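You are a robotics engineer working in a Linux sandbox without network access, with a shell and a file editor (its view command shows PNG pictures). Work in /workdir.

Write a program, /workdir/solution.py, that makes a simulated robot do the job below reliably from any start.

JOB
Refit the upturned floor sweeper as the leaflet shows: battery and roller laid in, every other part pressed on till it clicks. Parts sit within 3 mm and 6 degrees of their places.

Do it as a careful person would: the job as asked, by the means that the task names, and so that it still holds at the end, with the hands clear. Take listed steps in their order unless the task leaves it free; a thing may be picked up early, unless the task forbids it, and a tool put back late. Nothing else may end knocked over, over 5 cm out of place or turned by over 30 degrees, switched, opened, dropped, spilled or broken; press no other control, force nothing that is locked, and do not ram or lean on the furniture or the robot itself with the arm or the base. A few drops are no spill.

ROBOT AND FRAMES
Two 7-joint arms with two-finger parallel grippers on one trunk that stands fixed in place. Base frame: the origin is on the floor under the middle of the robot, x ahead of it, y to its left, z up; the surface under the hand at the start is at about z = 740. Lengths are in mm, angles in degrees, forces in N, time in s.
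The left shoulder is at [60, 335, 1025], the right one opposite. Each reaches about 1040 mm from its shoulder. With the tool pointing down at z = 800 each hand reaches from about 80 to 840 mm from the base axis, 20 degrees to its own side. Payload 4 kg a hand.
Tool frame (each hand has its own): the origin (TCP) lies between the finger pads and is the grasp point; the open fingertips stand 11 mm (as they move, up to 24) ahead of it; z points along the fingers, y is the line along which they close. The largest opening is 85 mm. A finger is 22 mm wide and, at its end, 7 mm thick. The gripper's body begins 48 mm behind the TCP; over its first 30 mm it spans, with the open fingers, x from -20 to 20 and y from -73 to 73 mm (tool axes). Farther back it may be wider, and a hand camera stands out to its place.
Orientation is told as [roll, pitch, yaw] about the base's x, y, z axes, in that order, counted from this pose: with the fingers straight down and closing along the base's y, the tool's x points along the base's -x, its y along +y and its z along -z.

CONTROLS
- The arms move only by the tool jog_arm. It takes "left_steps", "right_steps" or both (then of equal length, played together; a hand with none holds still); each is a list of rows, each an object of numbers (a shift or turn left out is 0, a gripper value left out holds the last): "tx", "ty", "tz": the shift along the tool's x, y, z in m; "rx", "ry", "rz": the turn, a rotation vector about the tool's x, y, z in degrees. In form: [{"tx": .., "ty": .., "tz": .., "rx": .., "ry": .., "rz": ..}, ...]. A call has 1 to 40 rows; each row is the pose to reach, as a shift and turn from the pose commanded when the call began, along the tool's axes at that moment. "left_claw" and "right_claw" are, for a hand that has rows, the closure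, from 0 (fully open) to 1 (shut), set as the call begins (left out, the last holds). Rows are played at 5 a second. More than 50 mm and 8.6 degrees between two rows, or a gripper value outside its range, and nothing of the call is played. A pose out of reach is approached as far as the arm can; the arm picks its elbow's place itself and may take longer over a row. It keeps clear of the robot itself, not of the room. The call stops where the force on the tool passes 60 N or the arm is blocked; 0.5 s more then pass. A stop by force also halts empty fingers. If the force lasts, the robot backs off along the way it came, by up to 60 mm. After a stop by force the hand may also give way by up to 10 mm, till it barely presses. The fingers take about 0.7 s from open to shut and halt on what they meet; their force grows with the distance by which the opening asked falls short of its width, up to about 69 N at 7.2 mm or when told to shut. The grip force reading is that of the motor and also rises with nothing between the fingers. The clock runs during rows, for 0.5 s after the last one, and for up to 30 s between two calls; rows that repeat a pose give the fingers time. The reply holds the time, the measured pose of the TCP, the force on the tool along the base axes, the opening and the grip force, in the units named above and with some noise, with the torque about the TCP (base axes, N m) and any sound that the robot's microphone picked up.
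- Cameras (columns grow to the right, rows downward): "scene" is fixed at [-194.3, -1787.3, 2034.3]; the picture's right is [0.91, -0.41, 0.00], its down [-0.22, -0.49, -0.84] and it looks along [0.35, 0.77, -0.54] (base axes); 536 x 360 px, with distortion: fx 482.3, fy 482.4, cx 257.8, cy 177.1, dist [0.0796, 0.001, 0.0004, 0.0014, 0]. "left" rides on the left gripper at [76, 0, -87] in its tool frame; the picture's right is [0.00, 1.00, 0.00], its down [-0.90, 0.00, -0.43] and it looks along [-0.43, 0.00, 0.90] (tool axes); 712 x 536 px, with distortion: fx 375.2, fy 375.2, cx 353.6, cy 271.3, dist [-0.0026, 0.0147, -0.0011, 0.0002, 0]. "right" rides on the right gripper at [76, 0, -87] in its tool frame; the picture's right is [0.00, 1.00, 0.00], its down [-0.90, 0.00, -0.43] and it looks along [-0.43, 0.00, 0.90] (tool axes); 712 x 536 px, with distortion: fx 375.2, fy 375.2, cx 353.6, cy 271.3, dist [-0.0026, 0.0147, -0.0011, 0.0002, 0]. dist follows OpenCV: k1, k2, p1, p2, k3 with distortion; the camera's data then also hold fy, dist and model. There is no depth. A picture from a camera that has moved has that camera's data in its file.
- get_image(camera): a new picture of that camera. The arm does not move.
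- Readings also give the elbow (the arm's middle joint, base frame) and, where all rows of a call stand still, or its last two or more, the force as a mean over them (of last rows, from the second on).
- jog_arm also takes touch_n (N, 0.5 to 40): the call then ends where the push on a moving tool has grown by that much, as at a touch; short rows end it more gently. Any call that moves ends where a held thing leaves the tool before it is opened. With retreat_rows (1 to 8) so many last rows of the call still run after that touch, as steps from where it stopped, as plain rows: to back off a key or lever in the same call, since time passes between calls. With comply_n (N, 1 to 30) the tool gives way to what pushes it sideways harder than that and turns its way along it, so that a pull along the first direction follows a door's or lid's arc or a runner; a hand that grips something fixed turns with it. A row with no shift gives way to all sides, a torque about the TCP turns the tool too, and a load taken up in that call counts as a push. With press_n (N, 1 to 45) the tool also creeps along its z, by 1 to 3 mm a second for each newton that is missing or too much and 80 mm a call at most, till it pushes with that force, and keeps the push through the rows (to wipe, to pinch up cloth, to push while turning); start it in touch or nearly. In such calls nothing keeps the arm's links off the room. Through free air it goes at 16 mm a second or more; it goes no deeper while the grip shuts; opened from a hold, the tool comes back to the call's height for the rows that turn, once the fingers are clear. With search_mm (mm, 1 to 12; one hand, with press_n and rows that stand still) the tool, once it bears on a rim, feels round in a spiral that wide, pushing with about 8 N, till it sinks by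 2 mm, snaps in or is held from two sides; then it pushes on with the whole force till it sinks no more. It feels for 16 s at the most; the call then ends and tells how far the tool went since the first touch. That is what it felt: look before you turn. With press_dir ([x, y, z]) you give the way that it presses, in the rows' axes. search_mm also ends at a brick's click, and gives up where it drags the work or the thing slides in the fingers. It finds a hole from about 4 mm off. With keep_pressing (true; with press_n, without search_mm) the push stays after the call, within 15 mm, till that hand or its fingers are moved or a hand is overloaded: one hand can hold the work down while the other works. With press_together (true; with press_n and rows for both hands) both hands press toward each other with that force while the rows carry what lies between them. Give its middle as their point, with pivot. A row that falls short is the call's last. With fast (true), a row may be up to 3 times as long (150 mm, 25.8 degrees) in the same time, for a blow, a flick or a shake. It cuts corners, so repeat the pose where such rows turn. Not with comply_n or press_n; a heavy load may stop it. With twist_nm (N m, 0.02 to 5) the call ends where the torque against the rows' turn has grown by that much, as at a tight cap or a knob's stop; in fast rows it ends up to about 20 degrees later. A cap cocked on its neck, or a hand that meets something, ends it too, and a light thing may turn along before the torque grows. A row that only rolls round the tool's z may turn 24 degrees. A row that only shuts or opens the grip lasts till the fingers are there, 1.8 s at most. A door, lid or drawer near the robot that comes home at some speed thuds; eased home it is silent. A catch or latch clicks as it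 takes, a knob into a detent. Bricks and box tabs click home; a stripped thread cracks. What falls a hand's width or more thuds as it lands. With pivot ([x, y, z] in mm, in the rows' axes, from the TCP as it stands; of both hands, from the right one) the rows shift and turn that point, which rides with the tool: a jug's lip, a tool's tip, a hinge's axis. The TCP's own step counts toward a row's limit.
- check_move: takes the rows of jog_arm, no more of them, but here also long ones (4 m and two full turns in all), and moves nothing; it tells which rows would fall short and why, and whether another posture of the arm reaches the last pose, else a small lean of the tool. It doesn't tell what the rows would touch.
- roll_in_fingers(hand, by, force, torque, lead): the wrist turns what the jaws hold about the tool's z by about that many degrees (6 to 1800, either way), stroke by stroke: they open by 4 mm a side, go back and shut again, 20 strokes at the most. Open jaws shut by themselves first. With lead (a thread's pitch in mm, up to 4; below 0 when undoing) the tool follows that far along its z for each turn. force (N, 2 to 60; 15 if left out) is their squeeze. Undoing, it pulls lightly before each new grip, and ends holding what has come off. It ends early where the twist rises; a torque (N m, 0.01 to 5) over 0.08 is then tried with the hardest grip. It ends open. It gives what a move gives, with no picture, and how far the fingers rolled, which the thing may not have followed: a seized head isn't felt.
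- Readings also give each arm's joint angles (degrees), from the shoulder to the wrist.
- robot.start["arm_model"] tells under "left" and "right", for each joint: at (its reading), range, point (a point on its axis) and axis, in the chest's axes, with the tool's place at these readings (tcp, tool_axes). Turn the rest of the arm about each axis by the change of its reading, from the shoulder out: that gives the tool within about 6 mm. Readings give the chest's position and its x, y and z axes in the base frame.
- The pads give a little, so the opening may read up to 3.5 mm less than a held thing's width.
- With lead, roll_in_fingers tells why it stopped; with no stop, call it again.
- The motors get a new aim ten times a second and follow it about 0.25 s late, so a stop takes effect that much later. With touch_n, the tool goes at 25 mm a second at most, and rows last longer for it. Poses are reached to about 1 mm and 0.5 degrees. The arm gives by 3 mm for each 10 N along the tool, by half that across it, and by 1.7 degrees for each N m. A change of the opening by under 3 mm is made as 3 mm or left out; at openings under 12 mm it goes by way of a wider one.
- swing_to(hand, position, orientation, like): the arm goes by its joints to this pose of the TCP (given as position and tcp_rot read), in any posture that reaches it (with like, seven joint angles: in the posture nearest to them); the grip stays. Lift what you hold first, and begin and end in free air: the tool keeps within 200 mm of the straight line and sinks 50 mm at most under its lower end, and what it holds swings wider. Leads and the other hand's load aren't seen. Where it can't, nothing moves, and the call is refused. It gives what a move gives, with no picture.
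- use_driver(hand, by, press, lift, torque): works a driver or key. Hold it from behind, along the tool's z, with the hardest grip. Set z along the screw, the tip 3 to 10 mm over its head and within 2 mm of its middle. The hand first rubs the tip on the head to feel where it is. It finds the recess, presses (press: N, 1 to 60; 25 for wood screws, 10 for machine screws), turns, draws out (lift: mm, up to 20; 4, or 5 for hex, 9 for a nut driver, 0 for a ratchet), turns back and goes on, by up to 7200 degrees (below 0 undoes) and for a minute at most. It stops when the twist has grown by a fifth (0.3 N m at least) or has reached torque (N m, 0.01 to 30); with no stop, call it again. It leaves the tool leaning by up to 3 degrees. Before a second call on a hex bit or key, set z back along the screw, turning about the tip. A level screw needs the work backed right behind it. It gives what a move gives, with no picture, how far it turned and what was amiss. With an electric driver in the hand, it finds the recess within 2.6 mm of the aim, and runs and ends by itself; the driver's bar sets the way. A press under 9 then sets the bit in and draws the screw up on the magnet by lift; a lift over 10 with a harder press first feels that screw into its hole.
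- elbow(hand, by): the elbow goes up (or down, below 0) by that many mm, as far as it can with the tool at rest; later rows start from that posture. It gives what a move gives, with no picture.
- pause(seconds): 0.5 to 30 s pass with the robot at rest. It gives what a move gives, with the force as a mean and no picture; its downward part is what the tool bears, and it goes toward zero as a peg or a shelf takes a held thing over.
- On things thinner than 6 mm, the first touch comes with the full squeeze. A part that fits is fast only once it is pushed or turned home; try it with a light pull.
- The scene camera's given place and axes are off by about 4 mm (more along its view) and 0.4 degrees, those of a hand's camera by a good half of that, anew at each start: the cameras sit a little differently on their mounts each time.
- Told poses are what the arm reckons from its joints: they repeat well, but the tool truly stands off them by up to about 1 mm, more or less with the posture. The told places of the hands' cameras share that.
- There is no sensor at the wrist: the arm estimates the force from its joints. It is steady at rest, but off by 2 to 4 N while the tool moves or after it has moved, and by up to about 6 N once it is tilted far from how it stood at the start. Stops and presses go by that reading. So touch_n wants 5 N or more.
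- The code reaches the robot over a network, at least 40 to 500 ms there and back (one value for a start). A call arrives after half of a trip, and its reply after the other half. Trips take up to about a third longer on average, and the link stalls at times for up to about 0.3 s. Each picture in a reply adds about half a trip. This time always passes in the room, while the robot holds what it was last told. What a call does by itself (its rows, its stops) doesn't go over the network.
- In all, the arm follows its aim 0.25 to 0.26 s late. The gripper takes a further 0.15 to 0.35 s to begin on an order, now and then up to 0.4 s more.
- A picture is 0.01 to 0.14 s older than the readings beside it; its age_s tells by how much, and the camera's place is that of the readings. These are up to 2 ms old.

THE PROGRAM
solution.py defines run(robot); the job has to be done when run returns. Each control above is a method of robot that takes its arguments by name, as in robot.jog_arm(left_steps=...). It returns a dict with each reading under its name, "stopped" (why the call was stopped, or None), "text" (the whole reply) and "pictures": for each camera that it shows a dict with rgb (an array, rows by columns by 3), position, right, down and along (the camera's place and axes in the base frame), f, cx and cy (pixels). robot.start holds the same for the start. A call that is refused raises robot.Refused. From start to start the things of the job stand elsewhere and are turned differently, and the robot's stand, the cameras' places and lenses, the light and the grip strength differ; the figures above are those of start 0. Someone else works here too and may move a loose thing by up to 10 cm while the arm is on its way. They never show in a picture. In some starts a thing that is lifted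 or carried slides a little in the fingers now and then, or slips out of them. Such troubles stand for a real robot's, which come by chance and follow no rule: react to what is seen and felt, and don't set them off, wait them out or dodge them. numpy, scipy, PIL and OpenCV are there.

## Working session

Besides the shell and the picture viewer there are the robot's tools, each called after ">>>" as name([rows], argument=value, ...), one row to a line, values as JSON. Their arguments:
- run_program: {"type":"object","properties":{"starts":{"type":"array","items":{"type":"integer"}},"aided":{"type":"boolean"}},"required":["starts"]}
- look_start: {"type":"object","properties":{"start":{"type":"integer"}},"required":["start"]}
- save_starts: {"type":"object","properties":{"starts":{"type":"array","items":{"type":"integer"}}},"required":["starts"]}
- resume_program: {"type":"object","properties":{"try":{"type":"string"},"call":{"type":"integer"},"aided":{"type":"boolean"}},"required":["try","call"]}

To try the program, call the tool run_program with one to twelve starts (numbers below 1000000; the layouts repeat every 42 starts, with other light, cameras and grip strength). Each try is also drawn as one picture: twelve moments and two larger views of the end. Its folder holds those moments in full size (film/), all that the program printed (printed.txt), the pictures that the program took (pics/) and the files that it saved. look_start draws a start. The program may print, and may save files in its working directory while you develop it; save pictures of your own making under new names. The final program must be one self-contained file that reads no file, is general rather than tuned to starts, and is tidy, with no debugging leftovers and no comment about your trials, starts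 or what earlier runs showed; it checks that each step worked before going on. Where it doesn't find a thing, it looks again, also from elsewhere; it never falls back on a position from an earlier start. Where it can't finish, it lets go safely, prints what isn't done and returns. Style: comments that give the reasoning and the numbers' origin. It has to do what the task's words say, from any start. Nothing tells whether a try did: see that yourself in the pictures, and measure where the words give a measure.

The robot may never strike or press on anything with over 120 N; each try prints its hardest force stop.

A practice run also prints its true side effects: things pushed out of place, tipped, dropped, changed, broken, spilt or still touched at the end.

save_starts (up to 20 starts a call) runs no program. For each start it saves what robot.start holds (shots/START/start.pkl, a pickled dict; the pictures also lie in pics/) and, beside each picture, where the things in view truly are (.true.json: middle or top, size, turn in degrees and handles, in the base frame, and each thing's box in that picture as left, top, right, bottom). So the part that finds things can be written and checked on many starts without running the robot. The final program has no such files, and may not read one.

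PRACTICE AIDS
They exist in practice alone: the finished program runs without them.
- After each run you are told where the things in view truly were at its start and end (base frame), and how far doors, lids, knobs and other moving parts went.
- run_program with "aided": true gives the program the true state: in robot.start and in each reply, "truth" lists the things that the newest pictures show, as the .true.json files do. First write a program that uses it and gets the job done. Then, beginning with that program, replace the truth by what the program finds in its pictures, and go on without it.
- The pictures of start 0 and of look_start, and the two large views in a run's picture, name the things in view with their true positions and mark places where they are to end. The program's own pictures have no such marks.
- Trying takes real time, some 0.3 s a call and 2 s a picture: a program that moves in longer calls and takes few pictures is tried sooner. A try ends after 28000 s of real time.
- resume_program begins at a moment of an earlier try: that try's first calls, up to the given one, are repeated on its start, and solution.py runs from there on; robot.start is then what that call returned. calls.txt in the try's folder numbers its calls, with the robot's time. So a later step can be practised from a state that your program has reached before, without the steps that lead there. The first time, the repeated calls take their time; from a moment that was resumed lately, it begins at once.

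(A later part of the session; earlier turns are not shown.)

```bash
cd /workdir && cat src/p4_search.py
```

```text
# ----------------------------------------------------------------------------
# The table's relief, and the search for a thing on it in any pose.
# ----------------------------------------------------------------------------
def disk(radius):
    return cv2.getStructuringElement(cv2.MORPH_ELLIPSE, (2 * radius + 1,) * 2)


class Terrain:
    """The height of the table and of the given things on it, on a 1 mm grid."""

    CORNER, SHAPE = np.array([100, -900]), (1100, 1800)

    def __init__(self, things=()):
        self.height = np.full(self.SHAPE, TABLE, np.float32)
        self.grown = {}
        for model, T in sorted(things, key=lambda thing: thing[0] is not SWEEPER):
            for hull in model.hulls:
                self.add(ConvexHull(apply(T, hull.points[hull.vertices])))
            for outline, depth in WELLS if model is SWEEPER else ():
                corners = 16 * (apply(T, outline)[:, :2] - self.CORNER)[:, ::-1]
                cv2.fillPoly(self.height, [corners.round().astype(np.int32)], T[2, 3] - depth, shift=4)

    def add(self, hull):
        low = (hull.min_bound[:2] - self.CORNER).astype(int).clip(0, self.SHAPE)
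        high = (hull.max_bound[:2] - self.CORNER + 2).astype(int).clip(0, self.SHAPE)
        if (high <= low).any():
            return
        x, y = np.ogrid[low[0]:high[0], low[1]:high[1]]
        inside = np.zeros(high - low, np.uint8)
        outline = cv2.convexHull((16 * (hull.points[:, :2] - self.CORNER - low))[:, ::-1].round().astype(np.int32))
        cv2.fillConvexPoly(inside, outline, 1, shift=4)
        top = np.full(high - low, hull.max_bound[2])
        for a, b, c, d in np.unique(hull.equations[hull.equations[:, 2] > 0.1].round(4), axis=0):
            top = np.minimum(top, -(a * (x + self.CORNER[0]) + b * (y + self.CORNER[1]) + d) / c)
        patch = self.height[low[0]:high[0], low[1]:high[1]]
        np.maximum(patch, top, out=patch, where=inside > 0)

    def under(self, points, radius=0):
        """The greatest height within the radius of each point; the least, for a radius below 0."""
        if radius not in self.grown:
            self.grown[radius] = (cv2.dilate if radius > 0 else cv2.erode)(self.height, disk(abs(radius)))
        x, y = ((points[..., k] - (self.CORNER[k] - 0.5)).astype(int).clip(0, self.SHAPE[k] - 1) for k in (0, 1))
        return self.grown[radius][x, y]


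SPREAD, PIXELS = 1.4, 420  # a plan view reaches 54 degrees from straight down, at 2.5 mm a pixel from 380 mm


def resized(image, count):
    return cv2.resize(np.float32(image), (count, count), interpolation=cv2.INTER_AREA if count < len(image) else cv2.INTER_LINEAR)


def plan_view(view, colours, blockers):
    """A picture's features as a camera in its place would see them looking straight down.

    The channels are a weight and, times that, the edges' strength as a vector at twice
    their direction's angle, and the chances of the colours. What shows a blocker has no weight.
    """
    slants = ((np.arange(140) + 0.5) / 70 - 1) * SPREAD
    rays = np.dstack([*np.meshgrid(slants, slants, indexing="ij"), -np.ones((140, 140))])
    points = view.frame[:3, 3] + (view.frame[2, 3] - TABLE) * rays.reshape(-1, 3)
    if view.plan is None:
        rgb = sample(view.rgb, resized(view.pixels(points).reshape(140, 140, 2), 2 * PIXELS))
        slopes, brightness = slopes_of(rgb)
        doubled = -sum((slopes[..., 3 + k] + 1j * slopes[..., k]) ** 2 for k in range(3))
        contrast = (np.sqrt(abs(doubled)) - 1.5 * view.grain).clip(0) / brightness
        edges = doubled / (abs(doubled) + 1e-12) * contrast / (contrast + 0.02)
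        view.plan = packed(np.dstack([resized(edges.real, PIXELS), resized(edges.imag, PIXELS),
                                      colour_chances(resized(rgb, PIXELS), view.camera.white)]), np.int8)
    seen = cv2.erode(view.sees(points, blockers).reshape(140, 140).astype(np.uint8), disk(1))
    weight = resized(seen / (rays ** 2).sum(2) ** 2, PIXELS)[..., None]  # slanting sights count less
    return np.dstack([weight, view.plan[..., [0, 1] + [2 + COLOURS.index(colour) for colour in colours]] * (weight / 127)])


class Evidence:
    """The mean of what several pictures show at each point of a box over the table: edges and some colours.

    Where a surface really is, the pictures agree; above and below it they blur each other.
    """

    STEP = np.float32([3, 3, 6])

    def __init__(self, views, colours, low, high, blockers=()):
        self.views, self.low = views, np.float32(low)
        self.shape = ((np.array(high) - low) / self.STEP).astype(int) + 1
        self.means = np.zeros((self.shape[2], *self.shape[:2], 3 + len(colours)), np.float32)  # as plan_view's channels
        for view in views:
            plan, eye = plan_view(view, colours, blockers), view.frame[:3, 3]
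            for layer, z in zip(self.means, low[2] + self.STEP[2] * np.arange(self.shape[2])):
                scale = PIXELS / 2 / SPREAD / max(eye[2] - z, 20)
                x, y = (self.low[:2] - eye[:2]) * scale + PIXELS / 2 - 0.5
                layer += cv2.warpAffine(plan, np.array([[self.STEP[1] * scale, 0, y], [0, self.STEP[0] * scale, x]]),
                                        layer.shape[1::-1], flags=cv2.INTER_LINEAR | cv2.WARP_INVERSE_MAP)
        self.means /= self.means[..., :1] + 0.2

    def patch(self):
        """The points of the table that have the first colour, and how far it stretches around each."""
        bare = self.means[round((TABLE - self.low[2]) / self.STEP[2]), ..., 3] > 0.4
        bare = cv2.morphologyEx(np.uint8(bare), cv2.MORPH_CLOSE, disk(2))
        around = cv2.distanceTransform(np.pad(bare, 1), cv2.DIST_L2, 3)[1:-1, 1:-1] * self.STEP[0]
        return np.c_[np.argwhere(bare) * self.STEP[:2] + self.low[:2], np.zeros(bare.sum())], around[bare > 0]

    def cells(self, points):
        """Where the channels of each point begin in the flattened means."""
        x, y, z = (((points[..., k] - self.low[k]) / self.STEP[k] + 0.5).astype(np.int32).clip(0, self.shape[k] - 1)
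                   for k in range(3))
        return ((z * self.shape[0] + x) * self.shape[1] + y) * self.means.shape[3]


class Template:
    """What a model in one attitude looks like from above: edges, colours, and a rim without them."""

    def __init__(self, model, attitude, generator, ceiling):
        self.frame = attitude @ shift(*-model.middle)
        self.foot = apply(self.frame, model.corners)[:, 2].min()
        eye = 1e5 * attitude[2, :3]
        count = int(np.clip(model.radius / 2, 35, 90))

        def some(index, points):
            index = index[apply(self.frame, points[index])[:, 2] < self.foot + ceiling]
            return generator.choice(index, count, replace=len(index) < count)

        edges = model.seen_edges(eye)
        steps = model.steps @ attitude[:3, :3].T
        edges = some(edges[abs(unit(steps[edges])[:, 2]) < 0.95], model.points)
        patches = some(model.seen_patches(eye), model.patches)
        rim = np.repeat(model.points[edges], 12, 0)
        rim += 6 * unit(generator.normal(size=rim.shape) * (1, 1, 0)) @ attitude[:3, :3]
        rim = rim[some(np.flatnonzero(~model.hides(rim - eye / 300, eye, 4.0)), rim)]
        nearest = np.linalg.norm(rim[:, None] - model.patches[patches], axis=2).argmin(1)
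        self.points = np.float32(apply(self.frame, np.vstack([model.points[edges], model.patches[patches], rim])))
        self.turns = np.exp(-2j * np.arctan2(steps[edges, 1], steps[edges, 0])).astype(np.complex64)
        colours = np.array([3 + model.colours.index(colour) for colour in model.patch_colours[patches]])
        self.colours, self.count = np.r_[colours, colours[nearest]], count

    def poses(self, states):
        """A state is a place, a lean (a rotation vector about x and y) and a yaw."""
        lean, yaw = (np.float32(Rotation.from_rotvec(states[:, 3:] * axes).as_matrix()) for axes in (X + Y, Z))
        return lean @ yaw, np.float32(states[:, :3])

    def scores(self, states, evidence):
        if len(states) > 3000:  # in batches, to spare memory
            return np.r_[self.scores(states[:3000], evidence), self.scores(states[3000:], evidence)]
        rotations, places = self.poses(states)
        cells = evidence.cells((rotations.reshape(-1, 3) @ self.points.T).reshape(len(states), 3, -1).swapaxes(1, 2)
                               + places[:, None])
        edges = evidence.means.take(cells[:, :self.count] + 1) + 1j * evidence.means.take(cells[:, :self.count] + 2)
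        colours = evidence.means.take(cells[:, self.count:] + self.colours)
        return (2 * (edges @ self.turns * np.exp(-2j * states[:, 5])).real + colours @ np.repeat([1.0, -0.6], self.count)) / self.count


def guesses(model, attitude, evidence, terrain, generator, lean):
    """Likely poses of a model near one attitude, bred from random ones: (score, pose) pairs."""
    template = Template(model, attitude, generator, evidence.shape[2] * evidence.STEP[2] - 10)
    count = 20000
    states = generator.normal(size=(count, 6)) * (0, 0, 3, lean, lean, 0)
    states[:, 5] = generator.uniform(-np.pi, np.pi, count)
    # Each first guess lays one of the model's patches on a spot that stands out in the model's main colour.
    chance = evidence.means[..., np.bincount(template.colours).argmax()].max(0).astype(float)
    chance = (chance - cv2.blur(chance, (int(model.radius) + 10,) * 2)).clip(0.01) ** 3
    spots = np.transpose(np.unravel_index(generator.choice(chance.size, count, p=chance.ravel() / chance.sum()), chance.shape))
    spots = evidence.low[:2] + spots * evidence.STEP[:2]
    patches = template.points[template.count + generator.integers(template.count, size=count)]
    states[:, :2] = spots - np.einsum("nij,nj->ni", template.poses(states)[0], patches)[:, :2]
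    ground = np.where(generator.random(count) < 0.5, terrain.under(states, 12), terrain.under(spots))
    in_hole = generator.integers(2, size=count) * (attitude[2, 2] > 0.99)
    states[:, 2] += ground - template.foot - model.peg * in_hole
    twist = min(8 / model.radius, 0.3)
    for size in (1.0, 0.8, 0.6, 0.4, 0.3, 0.2, None):
        scores = template.scores(states, evidence)
        order = np.argsort(-scores)[:4000]
        # Only the best of each place and yaw lives on, which keeps the guesses varied.
        niches = np.round(states[order][:, [0, 1, 5]] / (30, 30, 0.5)) @ (1, 1e2, 1e4)
        order = order[np.sort(np.unique(niches, return_index=True)[1])[:120 if size else 12]]
        states = states[order]
        if size:
            children = np.repeat(states, 24, 0)
            children += size * generator.normal(size=children.shape) * (6, 6, 5, *[twist * (lean > 0)] * 2, twist)
            states = np.vstack([states, children])
    return [(score, pose(place, rotation) @ template.frame)
            for score, rotation, place in zip(scores[order], *template.poses(states))]


def attitudes(model):
    """Ways a model may lie: a cube's 26 directions up, faces first, less twins and towers."""
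    ups = []
    for up in sorted(itertools.product((0, 1, -1), repeat=3), key=lambda v: np.abs(v).sum())[1:]:
        low = np.ptp(model.corners @ unit(up)) < 110
        if low and all(angle(twin[:3, :3] @ up, other) > 20 for twin in model.twins for other in ups):
            ups.append(up)
    return [swing(up, Z) for up in ups]


def nearest_twin(model, T, goal):
    return min((T @ twin for twin in model.twins), key=lambda twin: apart(twin, goal)[1])


def closest_views(views, point, blockers, count=5):
    seeing = [view for view in views if view.sees(point[None], blockers)[0]]
    return sorted(seeing, key=lambda view: np.linalg.norm(view.frame[:3, 3] - point))[:count]


def rests(model, T, terrain, slack):
    """Whether a model touches the ground without sinking into it. Its pegs may stand in holes."""
    points = apply(T, model.patches)
    sunk = (terrain.under(points, -slack) - points[:, 2]).max() - model.peg * (T[2, 2] > 0.95)
    return sunk < slack and (points[:, 2] - terrain.under(points, slack)).min() < slack


def rating(model, T, views, blockers):
    """How well the pictures bear a pose out, from 0 to 1."""
    return 0.75 * edge_support(model, T, views, blockers)[0] + 0.25 * colour_support(model, T, views, blockers)


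def merit(model, T, views, blockers):
    """Among rival poses at one place, the true one explains the most edge length."""
    share, length = edge_support(model, T, views, blockers)
    return (share - 0.5) * length


def levelled(model, T):
    """The pose set flat on the table."""
    return shift(*T[:2, 3], TABLE - model.corners[:, 2].min()) @ turn(Z, heading(T[:3, 0]))


def search(model, evidence, known, lean, count=1, hints=()):
    """Poses of a model that the pictures bear out, one for each place: (rating, pose), best first.

    Hints are poses to try besides the search's own guesses.
    """
    terrain, generator = Terrain(known), np.random.default_rng(1)
    ranked = sorted((guess for way in (attitudes(model) if lean else [np.eye(4)])
                     for guess in guesses(model, way, evidence, terrain, generator, lean)), key=lambda guess: -guess[0])
    places = {}
    for T in [*hints, *(T for _, T in ranked)]:
        T = T if lean else levelled(model, T)
        if rests(model, T, terrain, 9):
            spot = apply(T, model.middle)
            spot = next((p for p in places if np.linalg.norm(spot - p) < max(25, 0.7 * model.radius)), tuple(spot))
            if all(apart(nearest_twin(model, T, other), other)[1] > 12 or apart(T, other)[0] > 12
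                   for other in places.setdefault(spot, [])):
                places[spot].append(T)
    prior = stiffness(10, 10, 5, 8, 8, 10) if lean else stiffness(10, 10, 0.1, 0.05, 0.05, 10)
    found = []
    for spot, rivals in list(places.items())[:10]:
        views = closest_views(evidence.views, spot + 5 * Z, known) if lean else evidence.views
        fits = [fit(model, T, views, prior, blockers=known) for T in rivals[:8]]
        fits = [T for T in fits if not lean or rests(model, T, terrain, 4)]
        if fits:
            T = max(fits, key=lambda T: merit(model, T, views, known))
            found.append((rating(model, T, views, known), T if lean else levelled(model, T)))
        if sum(rated > 0.7 for rated, _ in found) == count:
            break
    return sorted(found, key=lambda pair: -pair[0])
```

```bash
cd /workdir && cat src/p5_arm.py src/p6_grips.py
```

```text
# ----------------------------------------------------------------------------
# One arm: what it can reach, and its moves.
# ----------------------------------------------------------------------------
class Trouble(Exception):
    """A step did not go as planned."""


def lean(axis):
    """The tool pointing along the axis, with no spin."""
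    return swing(-Z, axis) @ DOWN


def spin(T):
    """The tool's yaw once it is swung back to point straight down."""
    return heading((swing(T[:3, 2], -Z) @ T @ DOWN)[:3, 0])


def between(A, B, spun, step=40.0):
    """Poses from A to B, within a row's limits (50 mm, 8.6 degrees), spinning by `spun`."""
    turned = abs(spun) + 1.3 * angle(A[:3, 2], B[:3, 2])
    count = int(np.ceil(max(1, apart(A, B)[0] / step, turned / 7.5)))
    return [shift(*(A + t * (B - A))[:3, 3]) @ lean((A + t * (B - A))[:3, 2]) @ turn(-Z, spin(A) + t * spun)
            for t in np.arange(1, count + 1) / count]


def straight(A, B, step=40.0):
    return between(A, B, wrap(spin(B) - spin(A)), step)


class Arm:
    def __init__(self, robot, side):
        self.robot, self.side, self.sign = robot, side, 1 if side == "left" else -1
        model = robot.start["arm_model"][side]
        shoulder, elbow, wrist = np.array(model["point"])[1::2]
        self.shoulder = shoulder + robot.start["chest position"]
        self.upper, self.fore, self.hand = np.linalg.norm(np.diff([shoulder, elbow, wrist, model["tcp"]], axis=0), axis=1)
        self.limits = np.array(model["range"])[:, 1]
        self.sounds = []
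        self.read(robot.start)
        self.camera = Camera(robot.start["pictures"][side], self.tool)
        self.aim, self.first_joints = self.tool, self.joints
        self.held = self.hold = None  # the thing in its fingers, and that thing's pose in the tool's frame

    def read(self, reply):
        def reading(name):
            return np.array(reply[f"{self.side}_{name}"], float)

        turned = Rotation.from_euler("xyz", reading("tcp_rot"), degrees=True).as_matrix()
        self.tool = pose(reading("position"), turned) @ DOWN
        self.width, self.force, self.elbow = float(reading("width")), reading("contact_force"), reading("elbow")
        self.joints = reading("joint angles")
        self.roll = self.joints[4] + self.joints[6]
        self.reply = reply
        self.sounds += re.findall(r"\w+", str(reply.get("heard", "")))

    def posture(self, tools):
        """For tool poses: the least angle left to a joint's limit, and the wrist's roll.

        Left to itself the arm holds its elbow 5 to 35 degrees outward of straight up, so only
        those postures count. The roll is the sum of joints 5 and 7.
        """
        reach = tools[:, :3, 3] - self.hand * tools[:, :3, 2] - self.shoulder
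        span, line = np.linalg.norm(reach, axis=1, keepdims=True), unit(reach)
        foot = (self.upper ** 2 - self.fore ** 2 + span ** 2) / (2 * span)
        height = np.sqrt((self.upper ** 2 - foot ** 2).clip(1e-6))
        up = unit(Z - line[:, 2:] * line)
        out = np.radians([5, 20, 35])[:, None, None]
        elbow = foot * line + height * (np.cos(out) * up + np.sin(out) * self.sign * np.cross(up, line))
        fore = unit(reach - elbow)
        hinge = unit(np.cross(elbow, fore))
        wrist = np.stack([np.cross(hinge, fore), hinge, fore], 2) @ (tools[:, :3, :3] * (-1, -1, 1))
        j4, j6 = np.degrees(np.arccos(np.clip([(unit(elbow) * fore).sum(2), wrist[..., 2, 2]], -1, 1)))
        j5 = self.sign * np.degrees(np.arctan2(wrist[..., 1, 2], wrist[..., 0, 2]))
        j7 = self.sign * np.degrees(np.arctan2(wrist[..., 2, 1], -wrist[..., 2, 0]))
        # The elbow is kept 15 degrees bent, and the wrist off its straight and its folded-back postures.
        margin = np.min([self.limits[3] - j4, j4 - 15, self.limits[5] - j6, j6, 125 - abs(j5),
                         self.limits[6] - abs(j7)], axis=0) - [[5], [0], [5]]
        best = margin.argmax(0), np.arange(len(tools))
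        return margin[best], (j5 + j7)[best]

    def upright(self, tool):
        """The pose with the tool pointing down, or leaning outward as far as its reach needs."""
        outward = unit((tool[:3, 3] - self.shoulder) * (1, 1, 0))
        tools = np.array([shift(*tool[:3, 3]) @ lean(slope * outward - Z) @ turn(-Z, spin(tool)) for slope in (0, 0.2, 0.4, 0.7)])
        return tools[self.posture(tools)[0].clip(None, 15).argmax()]

    def path_to(self, goal):
        """Poses that lead to the goal. It spins the way that keeps the last joint off its stops.

        Between two leaning poses the wrist could straighten and flip over; then the way is by upright ones.
        """
        paths = []
        for first, last in (self.tool, goal), (self.upright(self.tool), self.upright(goal)):
            rolls = self.posture(np.array([self.tool, first, last]))[1]
            wanted = self.sign * (self.roll - rolls[0] + rolls[1] - rolls[2])
            middle = between(first, last, wanted + wrap(spin(last) - spin(first) - wanted), 30)
            paths.append(middle if first is self.tool else straight(self.tool, first) + middle + straight(last, goal))
        direct, roundabout = (self.posture(np.array(path))[0].min() for path in paths)
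        return paths[int(direct < min(15, roundabout - 1))]

    def rows(self, path):
        """Rows for a path. They count from the measured pose, so the arm's steady error cancels."""
        axes = self.aim[:3, :3]
        steps = [np.r_[s[:3] @ axes / 1000, np.degrees(s[3:] @ axes)] for s in (offset(self.tool, T) for T in path)]
        return [dict(zip(("tx", "ty", "tz", "rx", "ry", "rz"), map(float, step))) for step in steps]

    def jog(self, path, width=None, **options):
        """Play a path, with the fingers set to a width. False if something stopped it."""
        if width is not None:
            options[f"{self.side}_claw"] = float(np.clip(1 - width / OPENING, 0, 1))
        if "press_dir" in options:
            options["press_dir"] = [float(v) for v in options["press_dir"] @ self.aim[:3, :3]]
        while path:
            # A call takes 40 rows, and a row's turn has to stay under a half turn.
            count = len(list(itertools.takewhile(lambda T: apart(self.tool, T)[1] < 165, path[:40])))
            rows, self.aim = self.rows(path[:count]), nudged(self.aim, offset(self.tool, path[count - 1]))
            self.read(self.robot.jog_arm(**{f"{self.side}_steps": rows}, **options))
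            gap = apart(self.tool, path[count - 1])
            short = gap[0] > 12 or gap[1] > 4
            if short or self.reply["stopped"] or "press_n" in options or any("arm can" in key for key in self.reply):
                self.aim = self.tool  # the robot has dropped its aim, too
            if self.reply["stopped"] or (short and "press_n" not in options):
                return False
            path = path[count:]
        return True

    def swing(self, goal):
        """Go by the joints to a pose, in a posture like the first one."""
        angles = Rotation.from_matrix((goal @ DOWN)[:3, :3]).as_euler("xyz", degrees=True)
        self.read(self.robot.swing_to(hand=self.side, position=goal[:3, 3].tolist(), orientation=angles.tolist(),
                                      like=self.first_joints.tolist()))
        self.aim = self.tool

    def look(self):
        picture = self.robot.get_image(camera=self.side)["pictures"][self.side]
        view = View(picture, self.camera, self.width)
        view.n = self.robot._n  # DEV
        self.tool = view.tool  # newer than the last reading, and the arm has settled meanwhile
        return view


# ----------------------------------------------------------------------------
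# Grips: where the fingers can take a part, and where the hand then has room.
# ----------------------------------------------------------------------------
GAP = 4.0  # between pad and part while the fingers go in or out


def cloud(pieces, spacing):
    """The corners of convex pieces, and points on their edges about `spacing` apart."""
    corners, between_corners = [], []
    for hull in map(ConvexHull, pieces):
        corners.append(hull.points[hull.vertices])
        for triangle in hull.points[hull.simplices]:
            between_corners += [along_edge(a, b, spacing / 2)[0] for a, b in zip(triangle, np.roll(triangle, 1, 0))]
    points = np.vstack(corners + between_corners)
    return np.float32(points[np.unique(np.round(points / spacing), axis=0, return_index=True)[1]])


@functools.cache
def hand_cloud(width):
    """Points on the fingers' ends, and on the rest of the hand."""
    pieces = finger_pieces(width)
    return cloud(pieces[:2] + pieces[5:7], 5), cloud(pieces[2:5] + pieces[7:] + HAND_PIECES, 16)


def clearance(poses, points, terrain, radius):
    """For each pose, the least height of the points over the terrain around them."""
    poses = np.float32(poses)
    world = (poses[:, :3, :3].reshape(-1, 3) @ points.T).reshape(len(poses), 3, len(points)) + poses[:, :3, 3:]
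    return (world[:, 2] - terrain.under(world.swapaxes(1, 2), radius)).min(1)


def room(tools, width, terrain):
    """How far the hand could sink at each pose, less 1 mm for the fingers' ends and 6 for the rest."""
    ends, rest = hand_cloud(round(width))
    spare = clearance(tools, ends, terrain, 2) - 1
    free = spare >= 0
    spare[free] = np.minimum(spare[free], clearance(tools[free], rest, terrain, 12) - 6)
    return spare


@dataclass(eq=False)
class Part:
    """A kind of part: its seats in the sweeper's frame, and how it can be handled."""

    name: str
    model: Model
    seats: list
    pinches: list            # middle, closing direction and width of each pair of opposite faces
    rests: list              # directions that can point up when it stands on the bare mat
    push: tuple = None       # where fingertips can press it home, if it is of the kind that clicks
    drops: tuple = (0,)      # heights over its seat from which it may slide in, where the fingers can't follow
    twins: list = None       # turns that make no difference in its seat; by default the model's
    lookalikes: list = ()    # moves to poses that a distant picture hardly tells from the true one

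    def __post_init__(self):
        self.twins = np.array(self.twins or self.model.twins)

    def error(self, T, seat):
        """How far the part at T is off a seat: sideways, upward, in tilt and in yaw."""
        T = min((inv(seat) @ T @ twin for twin in self.twins), key=lambda T: apart(T, np.eye(4))[1])
        return np.array([np.linalg.norm(T[:2, 3]), T[2, 3], angle(T[:3, 2], Z), abs(heading(T[:3, 0])) * (self.model is not CASTOR)])

    def grips(self):
        """The tool's poses in the part's frame, with the width and the cost of each."""
        surface = np.vstack([self.model.points, self.model.patches, self.model.corners])
        plane = np.array([(x, 0, z) for x in np.arange(-45, 45, 1.5) for z in np.arange(-45, 45, 1.5)])
        grips = []
        for middle, axis, width in self.pinches:
            frame = shift(*middle) @ swing(Y, axis)
            touched = [plane[abs(self.model.distance(apply(frame, plane + side * width / 2 * Y))) < 0.3] for side in (1, -1)]
            for slant in range(0, 360, 15):
                x, y, z = apply(inv(frame @ turn(Y, slant)), surface).T
                contacts = [apply(turn(Y, -slant), points) for points in touched]
                weight = apply(inv(frame @ turn(Y, slant)), self.model.middle)
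                ranked = []
                for aside, depth in itertools.product((0, -7, 7), (-4, 0, 1.5, 3, 4.5, 7, 10, 13, 17, 22)):
                    # A finger is 22 wide, up to 13 thick and 38 long; behind it the links spread out.
                    in_way = (abs(x - aside) < 12) & (abs(y) > width / 2 + 0.6) & (abs(y) < width / 2 + GAP + 14) & (z < depth + 1)
                    pads = [c[(abs(c[:, 0] - aside) < 10) & (c[:, 2] < depth - 0.5) & (c[:, 2] > depth - 35)] for c in contacts]
                    area = 1.5 ** 2 * min(map(len, pads))
                    if area > 12 and not (in_way | (abs(x - aside) < 24) & (z < depth - 40)).any():
                        lever = np.linalg.norm(np.vstack(pads).mean(0) - weight)
                        ranked.append((150 / area + lever / 20 + abs(aside) / 10, aside, depth))
                for cost, aside, depth in ranked:
                    # A shallower grip is only worth keeping if no other one is as shallow and better.
                    if all(other[0] >= cost for other in ranked if other[1] == aside and other[2] < depth):
                        grips += [(frame @ turn(Y, slant) @ shift(aside, 0, depth - fingertip(width)) @ flip, width, cost)
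                                  for flip in turns(2)]
        return tuple(map(np.array, zip(*grips)))

    def holds(self, T, arms, terrain):
        """For the part at T: the cost of each grip, by arm, twin and grip. It is infinite where it can't be."""
        grips, widths, _ = self.grips
        tools = ((T @ self.twins)[:, None] @ grips).reshape(-1, 4, 4)
        costs = np.full((len(arms), len(tools)), np.inf)
        for width in set(widths):
            index = np.flatnonzero((np.tile(widths, len(self.twins)) == width) & (tools[:, 2, 2] < -0.45))
            costs[:, index] = strain(tools[index], width, arms, terrain)
        return costs.reshape(len(arms), len(self.twins), -1)


def strain(tools, width, arms, terrain):
    """What it costs each arm to stand at each tool pose: lean, lack of room, joints near limits, reaching across."""
    spare = room(tools, width + 2 * GAP, terrain)
    free = np.flatnonzero(spare >= 0)
    spare = np.minimum(spare[free], room(tools[free], width, terrain))
    costs = np.full((len(arms), len(tools)), np.inf)
    for row, arm in zip(costs, arms):
        margin, roll = arm.posture(tools[free])
        cost = (6 * (1 + tools[free, 2, 2]) + 2 * abs(tools[free, 2, 1]) + 1 / (1 + spare.clip(0))
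                + (20 - margin).clip(0) / 5 + (roll / 200) ** 2 + (-arm.sign * tools[free, 1, 3]).clip(0) / 100)
        row[free] = np.where((margin > 2) & (spare >= 0), cost, np.inf)
    return costs


def flip(height):
    return shift(z=2 * height) @ turn(X, 180)


SLANTS = [turn(X, 30 * k)[:3, 2] for k in range(6)]  # the roller rests and is gripped on twelve flats
PARTS = [  # in the leaflet's order
    Part("battery", BATTERY, [shift(0, 60, -42)],
         [((0, 0, 31), Y, 8), ((0, 0, 31), X, 30), ((0, 0, 13), Y, 38), ((0, 0, 13), X, 72), ((0, 0, 17.75), Z, 35.5)],
         [Z, Y, X], drops=(0, 8, 16)),
    Part("battery cover", COVER, [shift(0, 60, 0)],
         [((0, 0, 8), Y, 11.4), ((0, 0, 8), X, 38), ((0, 0, 1.5), Y, 50), ((0, 0, -3), Y, 38)], [Z], (0, 0, 12.8)),
    Part("roller", ROLLER, [shift(0, -14, -8)],
         [((x, 0, 0), axis, 33.4) for axis in SLANTS for x in (0, -30, 30)], SLANTS,
         drops=(11,), twins=turns(2, X), lookalikes=turns(12, X)[1:6]),
    Part("roller guard", GUARD, [shift(0, -14, 0)],
         [((0, 0, 4.5), Y, 57), ((35, 0, 4.5), Y, 57), ((0, 23.5, 4.5), Y, 10)], [Z],
         (55, 23.5, 9), lookalikes=[flip(4.5)]),
    Part("drive unit", DRIVE, [shift(side * 113, 0, -35) for side in (1, -1)],
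         [((0, 0, 46), X, 20), ((0, 0, 20), X, 42), ((0, 0, 30.5), Z, 61), ((0, 0, 37), Y, 55.4)],
         [Z, Y, X], (0, 0, 61)),
    Part("ball castor", CASTOR, [shift(0, 121, 0)], [((0, 0, 5.75), Y, 34)], [unit((1, 0, 1))], (0, 0, 24),
         lookalikes=[shift(z=6) @ turn(axis, 14) @ shift(z=-6) for axis in (X, Y, -X, -Y)]),
    Part("side brush", BRUSH, [shift(side * 90, 88, 0) for side in (1, -1)], [((0, 0, 6), X, 25.4)], [], (0, 0, 12)),
]


PICK = 8.0  # the cost of one more pick, on the scale of the costs of grips and postures


def placings(model, ups, spots):
    """Poses of a model on the mat: at each spot, with each of these directions up, in twelve yaws."""
    poses = [shift(*spot) @ turn(Z, yaw) @ swing(up, Z) @ shift(*-model.middle)
             for spot in spots for up in ups for yaw in range(0, 360, 30)]
    return [shift(z=TABLE - apply(T, model.corners)[:, 2].min()) @ T for T in poses]


def route(part, start, seat, spots, arms, terrain, failed=()):
    """The first leg of the cheapest way from a pose to the seat: the arm, its grip and width, the part's goal.

    Where no grip suits both ends, the part is set down on the mat in between, turned as needed.
    Grips like those that have failed cost more.
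    """
    grips, widths, quality = part.grips
    for grip, width in failed:
        alike = (grips[:, :3, 2] @ (part.twins @ grip)[:, :3, 2].T).max(1) > 0.99
        quality = quality + 3 * (alike & (widths == width))

    def holds(T):
        return part.holds(T, arms, terrain)

    first = holds(start)
    goals = [shift(z=drop) @ seat for drop in part.drops]
    arrivals = np.array([holds(goal).min(1) + drop / 4 for goal, drop in zip(goals, part.drops)])
    if (first.min(1) + quality + arrivals).min() > 2 * PICK:
        lying = placings(part.model, part.rests, spots)
        if lying:
            there = np.array([holds(T).min(1) + (apart(start, T)[0] + apart(T, seat)[0]) / 600 for T in lying])
            onward = arrivals.min(0)
            for _ in range(3):
                through = there + (there + quality + onward).min((1, 2), keepdims=True) + PICK
                onward = np.minimum(onward, through.min(0))
            goals, arrivals = goals + lying, np.vstack([arrivals, through])
    total = first.min(1) + quality + arrivals
    if not np.isfinite(total.min()):
        raise Trouble("no grip leads to its seat")
    goal, arm, grip = np.unravel_index(total.argmin(), total.shape)
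    return arms[arm], part.twins[first[arm, :, grip].argmin()] @ grips[grip], widths[grip], goals[goal]
```

```bash
cd /workdir && cat src/p7_scene.py; cat dev/log.py; cat dev/tools.py; cat dev/t34.py; cat dev/sum.py
```

```text
# ----------------------------------------------------------------------------
# What is known of the things on the table.
# ----------------------------------------------------------------------------
class Lost(Trouble):
    """A part is not where it was thought to be."""


@dataclass(eq=False)
class Thing:
    model: Model
    part: Part = None                           # for the things that are to be fitted
    pose: np.ndarray = None                     # where it was last known to be
    seat: np.ndarray = None                     # its place in the sweeper's frame, once it is fitted
    presses: int = 0                            # how often it has been pressed in its seat
    clicked: bool = False                       # whether it was heard to snap home
    failed: list = field(default_factory=list)  # grips that did not work on it


WHOLE_TABLE = (260, -750, TABLE - 6), (1100, 750, TABLE + 90)
SURE = 0.5  # true poses rate 0.55 to 0.9, wrong ones mostly under 0.45
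WIDE = (14, 11) + ROUGH  # search reaches for close pictures, where a millimetre is about 3 px


def chevron(T, views):
    """Which way the V of the roller's blades points: above 0 if, on top, it is toward the roller's +y."""
    total = 0.0
    for view in views:
        points = ROLLER.patches[abs(ROLLER.patches[:, 0]) < 62]
        facing = (unit(points * (0, 1, 1)) * unit(apply(inv(T), view.frame[:3, 3]) - points)).sum(1) > 0.55
        points = points[facing & view.sees(apply(T, points))]
        if len(points):
            along, around = (sum(k * sample(view.rgb, view.pixels(apply(T, points + k * step))).sum(1) for k in (1, -1))
                             for step in (X, unit(np.cross(points, X))))
            total += np.sign(points[:, 0]) @ (along * around)
    return total


class Scene:
    def __init__(self):
        self.sweeper = Thing(SWEEPER)
        self.parts = [Thing(part.model, part) for part in PARTS for _ in part.seats]
        self.things = [self.sweeper, Thing(BOARD), Thing(BOARD), Thing(LEAFLET)] + self.parts
        self.mat = None

    def solids(self, *without):
        """Everything whose place is known, as (model, pose) pairs."""
        return [(thing.model, thing.pose if thing.seat is None else self.sweeper.pose @ thing.seat)
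                for thing in self.things if thing not in without and thing.pose is not None]

    def free_seats(self, part):
        return [seat for seat in part.seats if not any(seat is thing.seat for thing in self.parts)]

    def calibrate(self, views):
        """Find the sweeper, and take each camera's errors and colour cast from it. True if that worked."""
        cameras = {view.camera for view in views}
        for camera in cameras:
            camera.balance(views)
        for _ in range(2):  # calibrated cameras tell its front from its back more surely
            found = search(SWEEPER, Evidence(views, SWEEPER.colours, *WHOLE_TABLE), [], 0)
            if not found:
                return False
            T = levelled(SWEEPER, calibrate(SWEEPER, found[0][1], views, stiffness(30, 30, 0.5, 0.2, 0.2, 10)))
            for camera in cameras:
                camera.balance(views, apply(T, SWEEPER.patches[SWEEPER.patch_normals[:, 2] > 0.9]))
        self.sweeper.pose, self.mat = T, Evidence(views, ["mat"], *WHOLE_TABLE, [(SWEEPER, T)]).patch()
        return edge_support(SWEEPER, T, closest_views(views, T[:3, 3], []))[0] > 0.6

    def best_fit(self, thing, poses, views, close=False):
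        """A thing's best pose near the given ones and their lookalikes, and its rating."""
        model, known = thing.model, self.solids(thing)
        # A thing at rest is seldom much higher or lower than thought, in its middle or at its rim.
        height = 0.05 if thing.clicked else 1.0
        prior = stiffness(5, 5, height, *[80 * height / model.radius] * 2, 5)
        starts = list(poses)
        if thing.part and not thing.clicked:
            starts += [T @ move for T in poses for move in thing.part.lookalikes]
        if close:  # in a close picture, a fit only finds edges within about 4 mm
            steps = [np.r_[5 * side, 0, 0, 0] for side in (X, -X, Y, -Y)] + [np.r_[0, 0, 0, 0.12 * k * Z] for k in (-2, -1, 1, 2)]
            starts += [nudged(T, step) for T in poses for step in steps]
        fits = [fit(model, T, views, prior, reaches=WIDE if close else ROUGH, blockers=known) for T in starts]
        T = max(fits, key=lambda T: merit(model, T, views, known))
        return rating(model, T, views, known), T if thing.part else levelled(model, T)

    def confirmed(self, thing, views):
        """Whether a thing is still in its place, as far as the pictures show that place."""
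        model = thing.model
        middle = apply(thing.pose, model.middle * (model is not SWEEPER)) + 5 * Z
        views = [view for view in closest_views(views, middle, self.solids(thing)) if np.linalg.norm(view.frame[:3, 3] - middle) < 420]
        if len(views) < 2:
            return True
        rated, T = self.best_fit(thing, [thing.pose], views)
        if rated > SURE:
            thing.pose = T
        return rated > SURE

    def review(self, views, box, on_sweeper):
        """Search a box for all that is missing or has moved, on top of the sweeper too if so told.

        Grey parts come last, when the rest is known and no longer distracts.
        """
        missing = [thing for thing in self.things if thing.seat is None
                   and (thing.pose is None or not self.confirmed(thing, views))]
        for thing in missing:
            if thing.part:
                thing.pose = None
        for model in SWEEPER, BOARD, LEAFLET, GUARD, ROLLER, BRUSH, BATTERY, DRIVE, COVER, CASTOR:
            wanted = [thing for thing in missing if thing.model is model]
            if not wanted:
                continue
            loose = wanted[0].part is not None
            known = [] if model is SWEEPER else self.solids(*wanted, *self.parts * (not loose))
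            masked = [solid for solid in known if solid[0] is not BOARD and not (solid[0] is SWEEPER and on_sweeper)]
            hints = [self.sweeper.pose @ seat for seat in self.free_seats(wanted[0].part)] if loose and on_sweeper else []
            found = search(model, Evidence(views, model.colours, *box, masked), known, 0.15 * loose, len(wanted), hints)
            note("found", len(wanted), wanted[0].part and wanted[0].part.name, *[x for pair in found[:3] for x in pair])  # DEV
            found = [T for rated, T in found if rated > SURE]
            if not loose:  # a sliver of something else can rate well, but explains little
                found.sort(key=lambda T: -merit(model, T, views, known))
            for thing, T in zip(wanted, found):
                close = closest_views(views, apply(T, model.middle) + 5 * Z, known)
                T = self.best_fit(thing, [T], close)[1] if loose else T
                thing.pose = T @ turn(Z, 180 * (model is ROLLER and chevron(T, close) < 0))

    def refit(self, thing, views, guesses):
        """Measure a part in close pictures. True if it lies as the first guess has it."""
        before = guesses[0]
        rated, T = self.best_fit(thing, guesses, views, close=True)
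        note("refit", thing.part.name, rated, T, apart(before, T))  # DEV
        if rated < SURE - 0.05:
            raise Lost(f"the {thing.part.name} is not where it was")
        thing.pose = nearest_twin(thing.model, T, before)
        return np.all(np.less(apart(before, thing.pose), (12, 15)))

    def refit_sweeper(self, views):
        """The sweeper's pose as the first picture has it, the arm's own small errors included; None if it has moved.

        The other picture is shifted to agree, so that the two measure a part against the sweeper.
        """
        blockers, poses = self.solids(self.sweeper), []
        for view in list(views):
            T = fit(SWEEPER, self.sweeper.pose, [view], stiffness(10, 10, 1.5, 0.5, 0.5, 5), reaches=WIDE, blockers=blockers)
            support = edge_support(SWEEPER, T, [view], blockers)[0]
            note("sweeper", support, T, apart(self.sweeper.pose, T))  # DEV
            if support > SURE:
                poses.append(T)
                view.move(poses[0] @ inv(T))
                self.sweeper.pose = levelled(SWEEPER, poses[0])
            elif poses:
                views.remove(view)
            else:
                return None
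        return poses[0]

    def spots(self, thing):
        """Free places on the mat to set a part down: three on either side, roomy and easy to reach."""
        points, bare = self.mat
        terrain, spots = Terrain(self.solids(thing)), []
        cleared = cv2.distanceTransform(np.uint8(terrain.height == TABLE), cv2.DIST_L2, 3)
        free = np.minimum(bare, cleared[tuple((points[:, :2] - terrain.CORNER).astype(int).T)]) - thing.model.radius
        for side in (1, -1) * 3:
            worth = free.clip(None, 70) - np.linalg.norm(points[:, :2] - (540, 400 * side), axis=1) / 8
            best = np.where(free > 10, worth, -np.inf).argmax()
            if free[best] > 10:
                spots.append(points[best])
                free[np.linalg.norm(points - points[best], axis=1) < 100] = 0
        return spots


import pickle, time as _time
_LOG = []
def _fmt(a):
    if isinstance(a, np.ndarray) and a.shape == (4, 4):
        return f"<{np.round(a[:3,3],1).tolist()} {np.round(Rotation.from_matrix(a[:3,:3]).as_euler('xyz',degrees=True),1).tolist()}>"
    if isinstance(a, (np.ndarray, tuple)): return str(np.round(np.array(a, float), 1).tolist())
    if isinstance(a, (float, np.floating)): return f"{a:.2f}"
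    return str(a)
def note(*a):
    if not _LOG: return
    _LOG[0].write("# " + " ".join(map(_fmt, a)) + "\n"); _LOG[0].flush()
_REC = []
def record(kind, views=None, **k):
    if not _LOG: return
    if views is not None: k.update(views=[dict(n=v.n, told=v.told, tool=v.tool, error=v.camera.error.copy(), white=v.camera.white.copy()) for v in views])
    _REC.append((kind, _LOG[1]._n, k)); pickle.dump(_REC, open("rec.pkl", "wb"))
class Logged:
    def __init__(self, robot):
        self._r, self.start, self.Refused, self._n = robot, robot.start, robot.Refused, 0
        _LOG[:] = [open("log.txt", "w"), self]
        pickle.dump(robot.start, open("start.pkl", "wb"))
    def __getattr__(self, name):
        def call(**k):
            r = getattr(self._r, name)(**k); self._n += 1
            side = "left" if "left_steps" in k or k.get("camera") == "left" or k.get("hand") == "left" else "right"
            line = f"{self._n} {name} {side[0]} " + " ".join(f"{a}={len(v) if a.endswith('steps') else _fmt(tuple(v)) if isinstance(v, list) else _fmt(v)}" for a, v in k.items()).replace("left_", "").replace("right_", "")
            if side + "_position" in r:
                line += f" t={r['time']} p={r[side+'_position']} r={r[side+'_tcp_rot']} F={r[side+'_contact_force']} w={r[side+'_width']} j={[round(x) for x in r[side+'_joint angles'][3:]]}"
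            extra = {a: v for a, v in r.items() if a not in self.start and a not in ("truth", "taken") and "allow a turn" not in a and "mean force" not in a}
            if r.get("stopped"): line += f" STOP {r['stopped']}"
            if extra: line += f" {extra}"
            if name == "check_move": line += r["text"]
            if name == "get_image":
                pickle.dump((side, r["pictures"][side], r.get("truth")), open(f"v{self._n}.pkl", "wb"))
            if "search_mm" in k: line += " | " + " ".join(l for l in r["text"].splitlines() if not l.startswith(("left", "right_", "time", "chest", "right joints")))
            _LOG[0].write(line + "\n"); _LOG[0].flush()
            return r
        return call
import glob,pickle,time,sys,json
for _f in sorted(glob.glob('/workdir/src/p*.py')): exec(compile(open(_f).read(),_f,'exec'))
np.set_printoptions(precision=2,suppress=True,linewidth=160)
def tool_of(d,h): return pose(d[h+'_position'],Rotation.from_euler('xyz',d[h+'_tcp_rot'],degrees=True).as_matrix())@DOWN
STARTS=(2,3,5,7,10,13,14,17,22,27,29,30)
def survey(s,keep=None):
    d=pickle.load(open(f'/workdir/runs/010_start{s}/survey.pkl','rb'))
    cams={h:Camera(p,t) for h,p,t,w,_ in d[:2]}
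    V=[View(p,cams[h],w) for i,(h,p,t,w,_) in enumerate(d) if keep is None or i in keep]
    truth={(x['name'],tuple(x['centre'])):x for e in d for x in (e[4] or [])}
    return V,list(truth.values()),cams
def desc(T): return f"{T[:3,3]} rpy {Rotation.from_matrix(T[:3,:3]).as_euler('xyz',degrees=True)}"
def overlay(model,T,v,blockers=(),size=420,gamma=.7,pad=1.1,match=True):
    c=v.pixels(apply(T,model.middle[None]))[0]; dist=np.linalg.norm(apply(T,model.middle)-v.frame[:3,3])
    r=model.radius*pad*v.focal[0]/dist+6; k=size/2/r
    A=np.array([[k,0,size/2-k*c[0]],[0,k,size/2-k*c[1]]])
    im=cv2.warpAffine((255*(v.rgb[...,::-1]/255)**gamma).astype(np.uint8),A,(size,size),flags=cv2.INTER_CUBIC)
    for o in outlines(model,T,[v],blockers):
        o.match(T,2.5); px=v.pixels(apply(T,o.points))*k+A[:,2]
        for p,s,g in zip(px,o.strength,o.gap):
            col=(0,255,0) if s>.4 and abs(g)<.7 else (0,220,255) if s>.4 and abs(g)<1.5 else (0,0,255)
            cv2.circle(im,tuple(int(x) for x in p*16),16,col,-1,cv2.LINE_AA,4)
    return im
def grid(ims,cols,out='/workdir/tmp/a.png'):
    ims=list(ims)
    while len(ims)%cols: ims.append(ims[0]*0)
    cv2.imwrite(out,np.vstack([np.hstack(ims[i:i+cols]) for i in range(0,len(ims),cols)]))
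def note(*a): pass

class FakeRobot:
    pass
def runviews(run,upto=27):
    """Rebuild cameras and scene from a run's survey pictures."""
    import re,os
    s=int(run.split('start')[1])%42
    lines=open(f'/workdir/runs/{run}/log.txt').read().splitlines()
    widths={};w={'l':85,'r':85};tools={};last={}
    for l in lines:
        m=re.match(r'(\d+) (\w+) (\w) ',l)
        if not m: continue
        k=re.search(r' p=(\[.*?\]) r=(\[.*?\]) .* w=([\d.]+)',l)
        if k: w[m[3]]=float(k[3]); last[m[3]]=pose(eval(k[1]),Rotation.from_euler('xyz',eval(k[2]),degrees=True).as_matrix())@DOWN
        if m[2]=='get_image': widths[int(m[1])]=w[m[3]]; tools[int(m[1])]=last.get(m[3])
    cams={};V={};truth={}
    st=pickle.load(open(f'/workdir/runs/{run}/start.pkl','rb')) if os.path.exists(f'/workdir/runs/{run}/start.pkl') else pickle.load(open(f'/workdir/shots/{s}/start.pkl','rb'))
    for h in('left','right'): cams[h]=Camera(st['pictures'][h],tool_of(st,h))
    for n in widths:
        side,p,tr=pickle.load(open(f'/workdir/runs/{run}/v{n}.pkl','rb'))
        V[n]=View(p,cams[side],widths[n]); truth[n]=tr
    sc=Scene(); sv=[View(st['pictures'][h],cams[h],85) for h in cams]+[v for n,v in V.items() if n<upto]
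    sc.calibrate(sv)
    return V,sc,truth,sv
def record(*a,**k): pass
def recs(run): return pickle.load(open(f'/workdir/runs/{run}/rec.pkl','rb'))
def rpy(p,r): return pose(p,Rotation.from_euler('xyz',r,degrees=True).as_matrix())
def rviews(run,k):
    """Views of a record, as they were in the run."""
    st=pickle.load(open(f'/workdir/runs/{run}/start.pkl','rb')); out=[]
    for i,d in enumerate(k['views']):
        side,p,tr=pickle.load(open(f'/workdir/runs/{run}/v{d["n"]}.pkl','rb'))
        cam=Camera(st['pictures'][side],tool_of(st,side)); cam.error=d['error']; cam.white=d['white']
        v=View(p,cam,k['width'] if i==0 else 85); v.move(d['told']@inv(v.told)); v.truth=tr; v.n=d['n']
        if i: v.hands.append((hand_solid(round(k['width'])),out[0].tool))
        out.append(v)
    return out
MODELS={p.name:p.model for p in PARTS}
TRUE={'battery':'battery pack','roller':'brush roller'}
def truth_of(v,name,T):
    c=[t for t in v.truth or [] if t['name']==TRUE.get(name,name)]
    return min(c,key=lambda t:np.linalg.norm(t['centre']-T[:3,3])) if c else None
exec(open('/workdir/dev/tools.py').read())
def report(sc,truth):
    out=[]
    for th in sc.things:
        if th.pose is None: out.append(('MISSING '+(th.part.name if th.part else 'fixed'))); continue
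        if not th.part: continue
        m=th.model; c=apply(th.pose,(m.corners.min(0)+m.corners.max(0))/2)
        ts=[t for t in truth if t['name']==TRUE.get(th.part.name,th.part.name)]
        t=min(ts,key=lambda t:np.linalg.norm(t['centre']-c)); e=np.linalg.norm(t['centre']-c); tl=angle(th.pose[:3,2],Z)
        if m is BRUSH: e=abs(np.linalg.norm((t['centre']-th.pose[:3,3])[:2])-11)
        te=min(abs(tl-t['tilt']),abs(180-tl-t['tilt']) if m is ROLLER else 999)
        if e>3 or te>6: out.append(f"{th.part.name} {e:.1f}mm tilt {tl:.0f}/{t['tilt']}")
    return out
for run in sys.argv[1:]:
    if run.isdigit():
        V,truth,cams=survey(int(run)); sc=Scene(); sc.calibrate(V)
    else:
        VV,sc,tr,V=runviews(run); truth=[t for n in tr if n<27 for t in tr[n] or []]
    sc.review(V,WHOLE_TABLE,False); print(run,report(sc,truth),flush=True)
import sys,re,glob
for d in sorted(glob.glob(f'/workdir/runs/{sys.argv[1]}*')):
    L=open(d+'/log.txt').read().splitlines(); print('==',d.split('/')[-1], open(d+'/printed.txt').read().strip()[-300:])
    n=0;line=''
    for l in L:
        m=re.match(r'(\d+) ',l)
        if m:
            n=m[1]
            h=re.search(r"'heard': '(.*?)'",l)
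            if h: line+=f" [{h[1]}{'' if 'press_n' not in l else re.search('press_n=(..)',l)[1]}]"
            if 'STOP' in l and 'as was asked' not in l: line+=' STOP('+l.split('STOP')[1].split(':')[1][:45]+')'
            if 'arm can' in l: line+=' REACH'
            continue
        w=l.split()
        def nums(s): return [float(x) for x in re.findall(r'-?\d+\.?\d*',s)]
        if w[1]=='route':
            print(line); v=nums(l); line=f"{n:>3} {w[2][:5]}{w[3][:3] if w[3] not in('left','right') else ''} {'L' if ' left' in l else 'R'} w{v[0]:.0f} tilt({v[4]:.0f},{v[5]:.0f})"
        elif w[1]=='held': v=nums(l); line+=f" h{max(v[:2]):.2f}"+(f"({','.join(f'{x:.0f}' for x in v[2:])})" if max(map(abs,v[2:5]))>2 or max(map(abs,v[5:]))>4 else '')
        elif w[1] in('down','searched'): v=nums(l); line+=f" {w[1][0]}{-v[2]:.1f}"
        elif w[1]=='state':
            v=nums(l)
            if max(map(abs,v[:2]))<15: line+=f" S({','.join(f'{x:.1f}' if i!=2 else f'{x:.0f}' for i,x in enumerate(v))})"
        elif w[1] in('TROUBLE','UNTANGLE'): line+=f' !{n}:'+l[10:70]
        elif w[1]=='sweeper' and nums(l)[0]<0.6: line+=f' sw{nums(l)[0]}'
        elif w[1]=='found' and int(n)>27: line+=' f('+l[8:40].split('<')[0]+')'
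    print(line)
```

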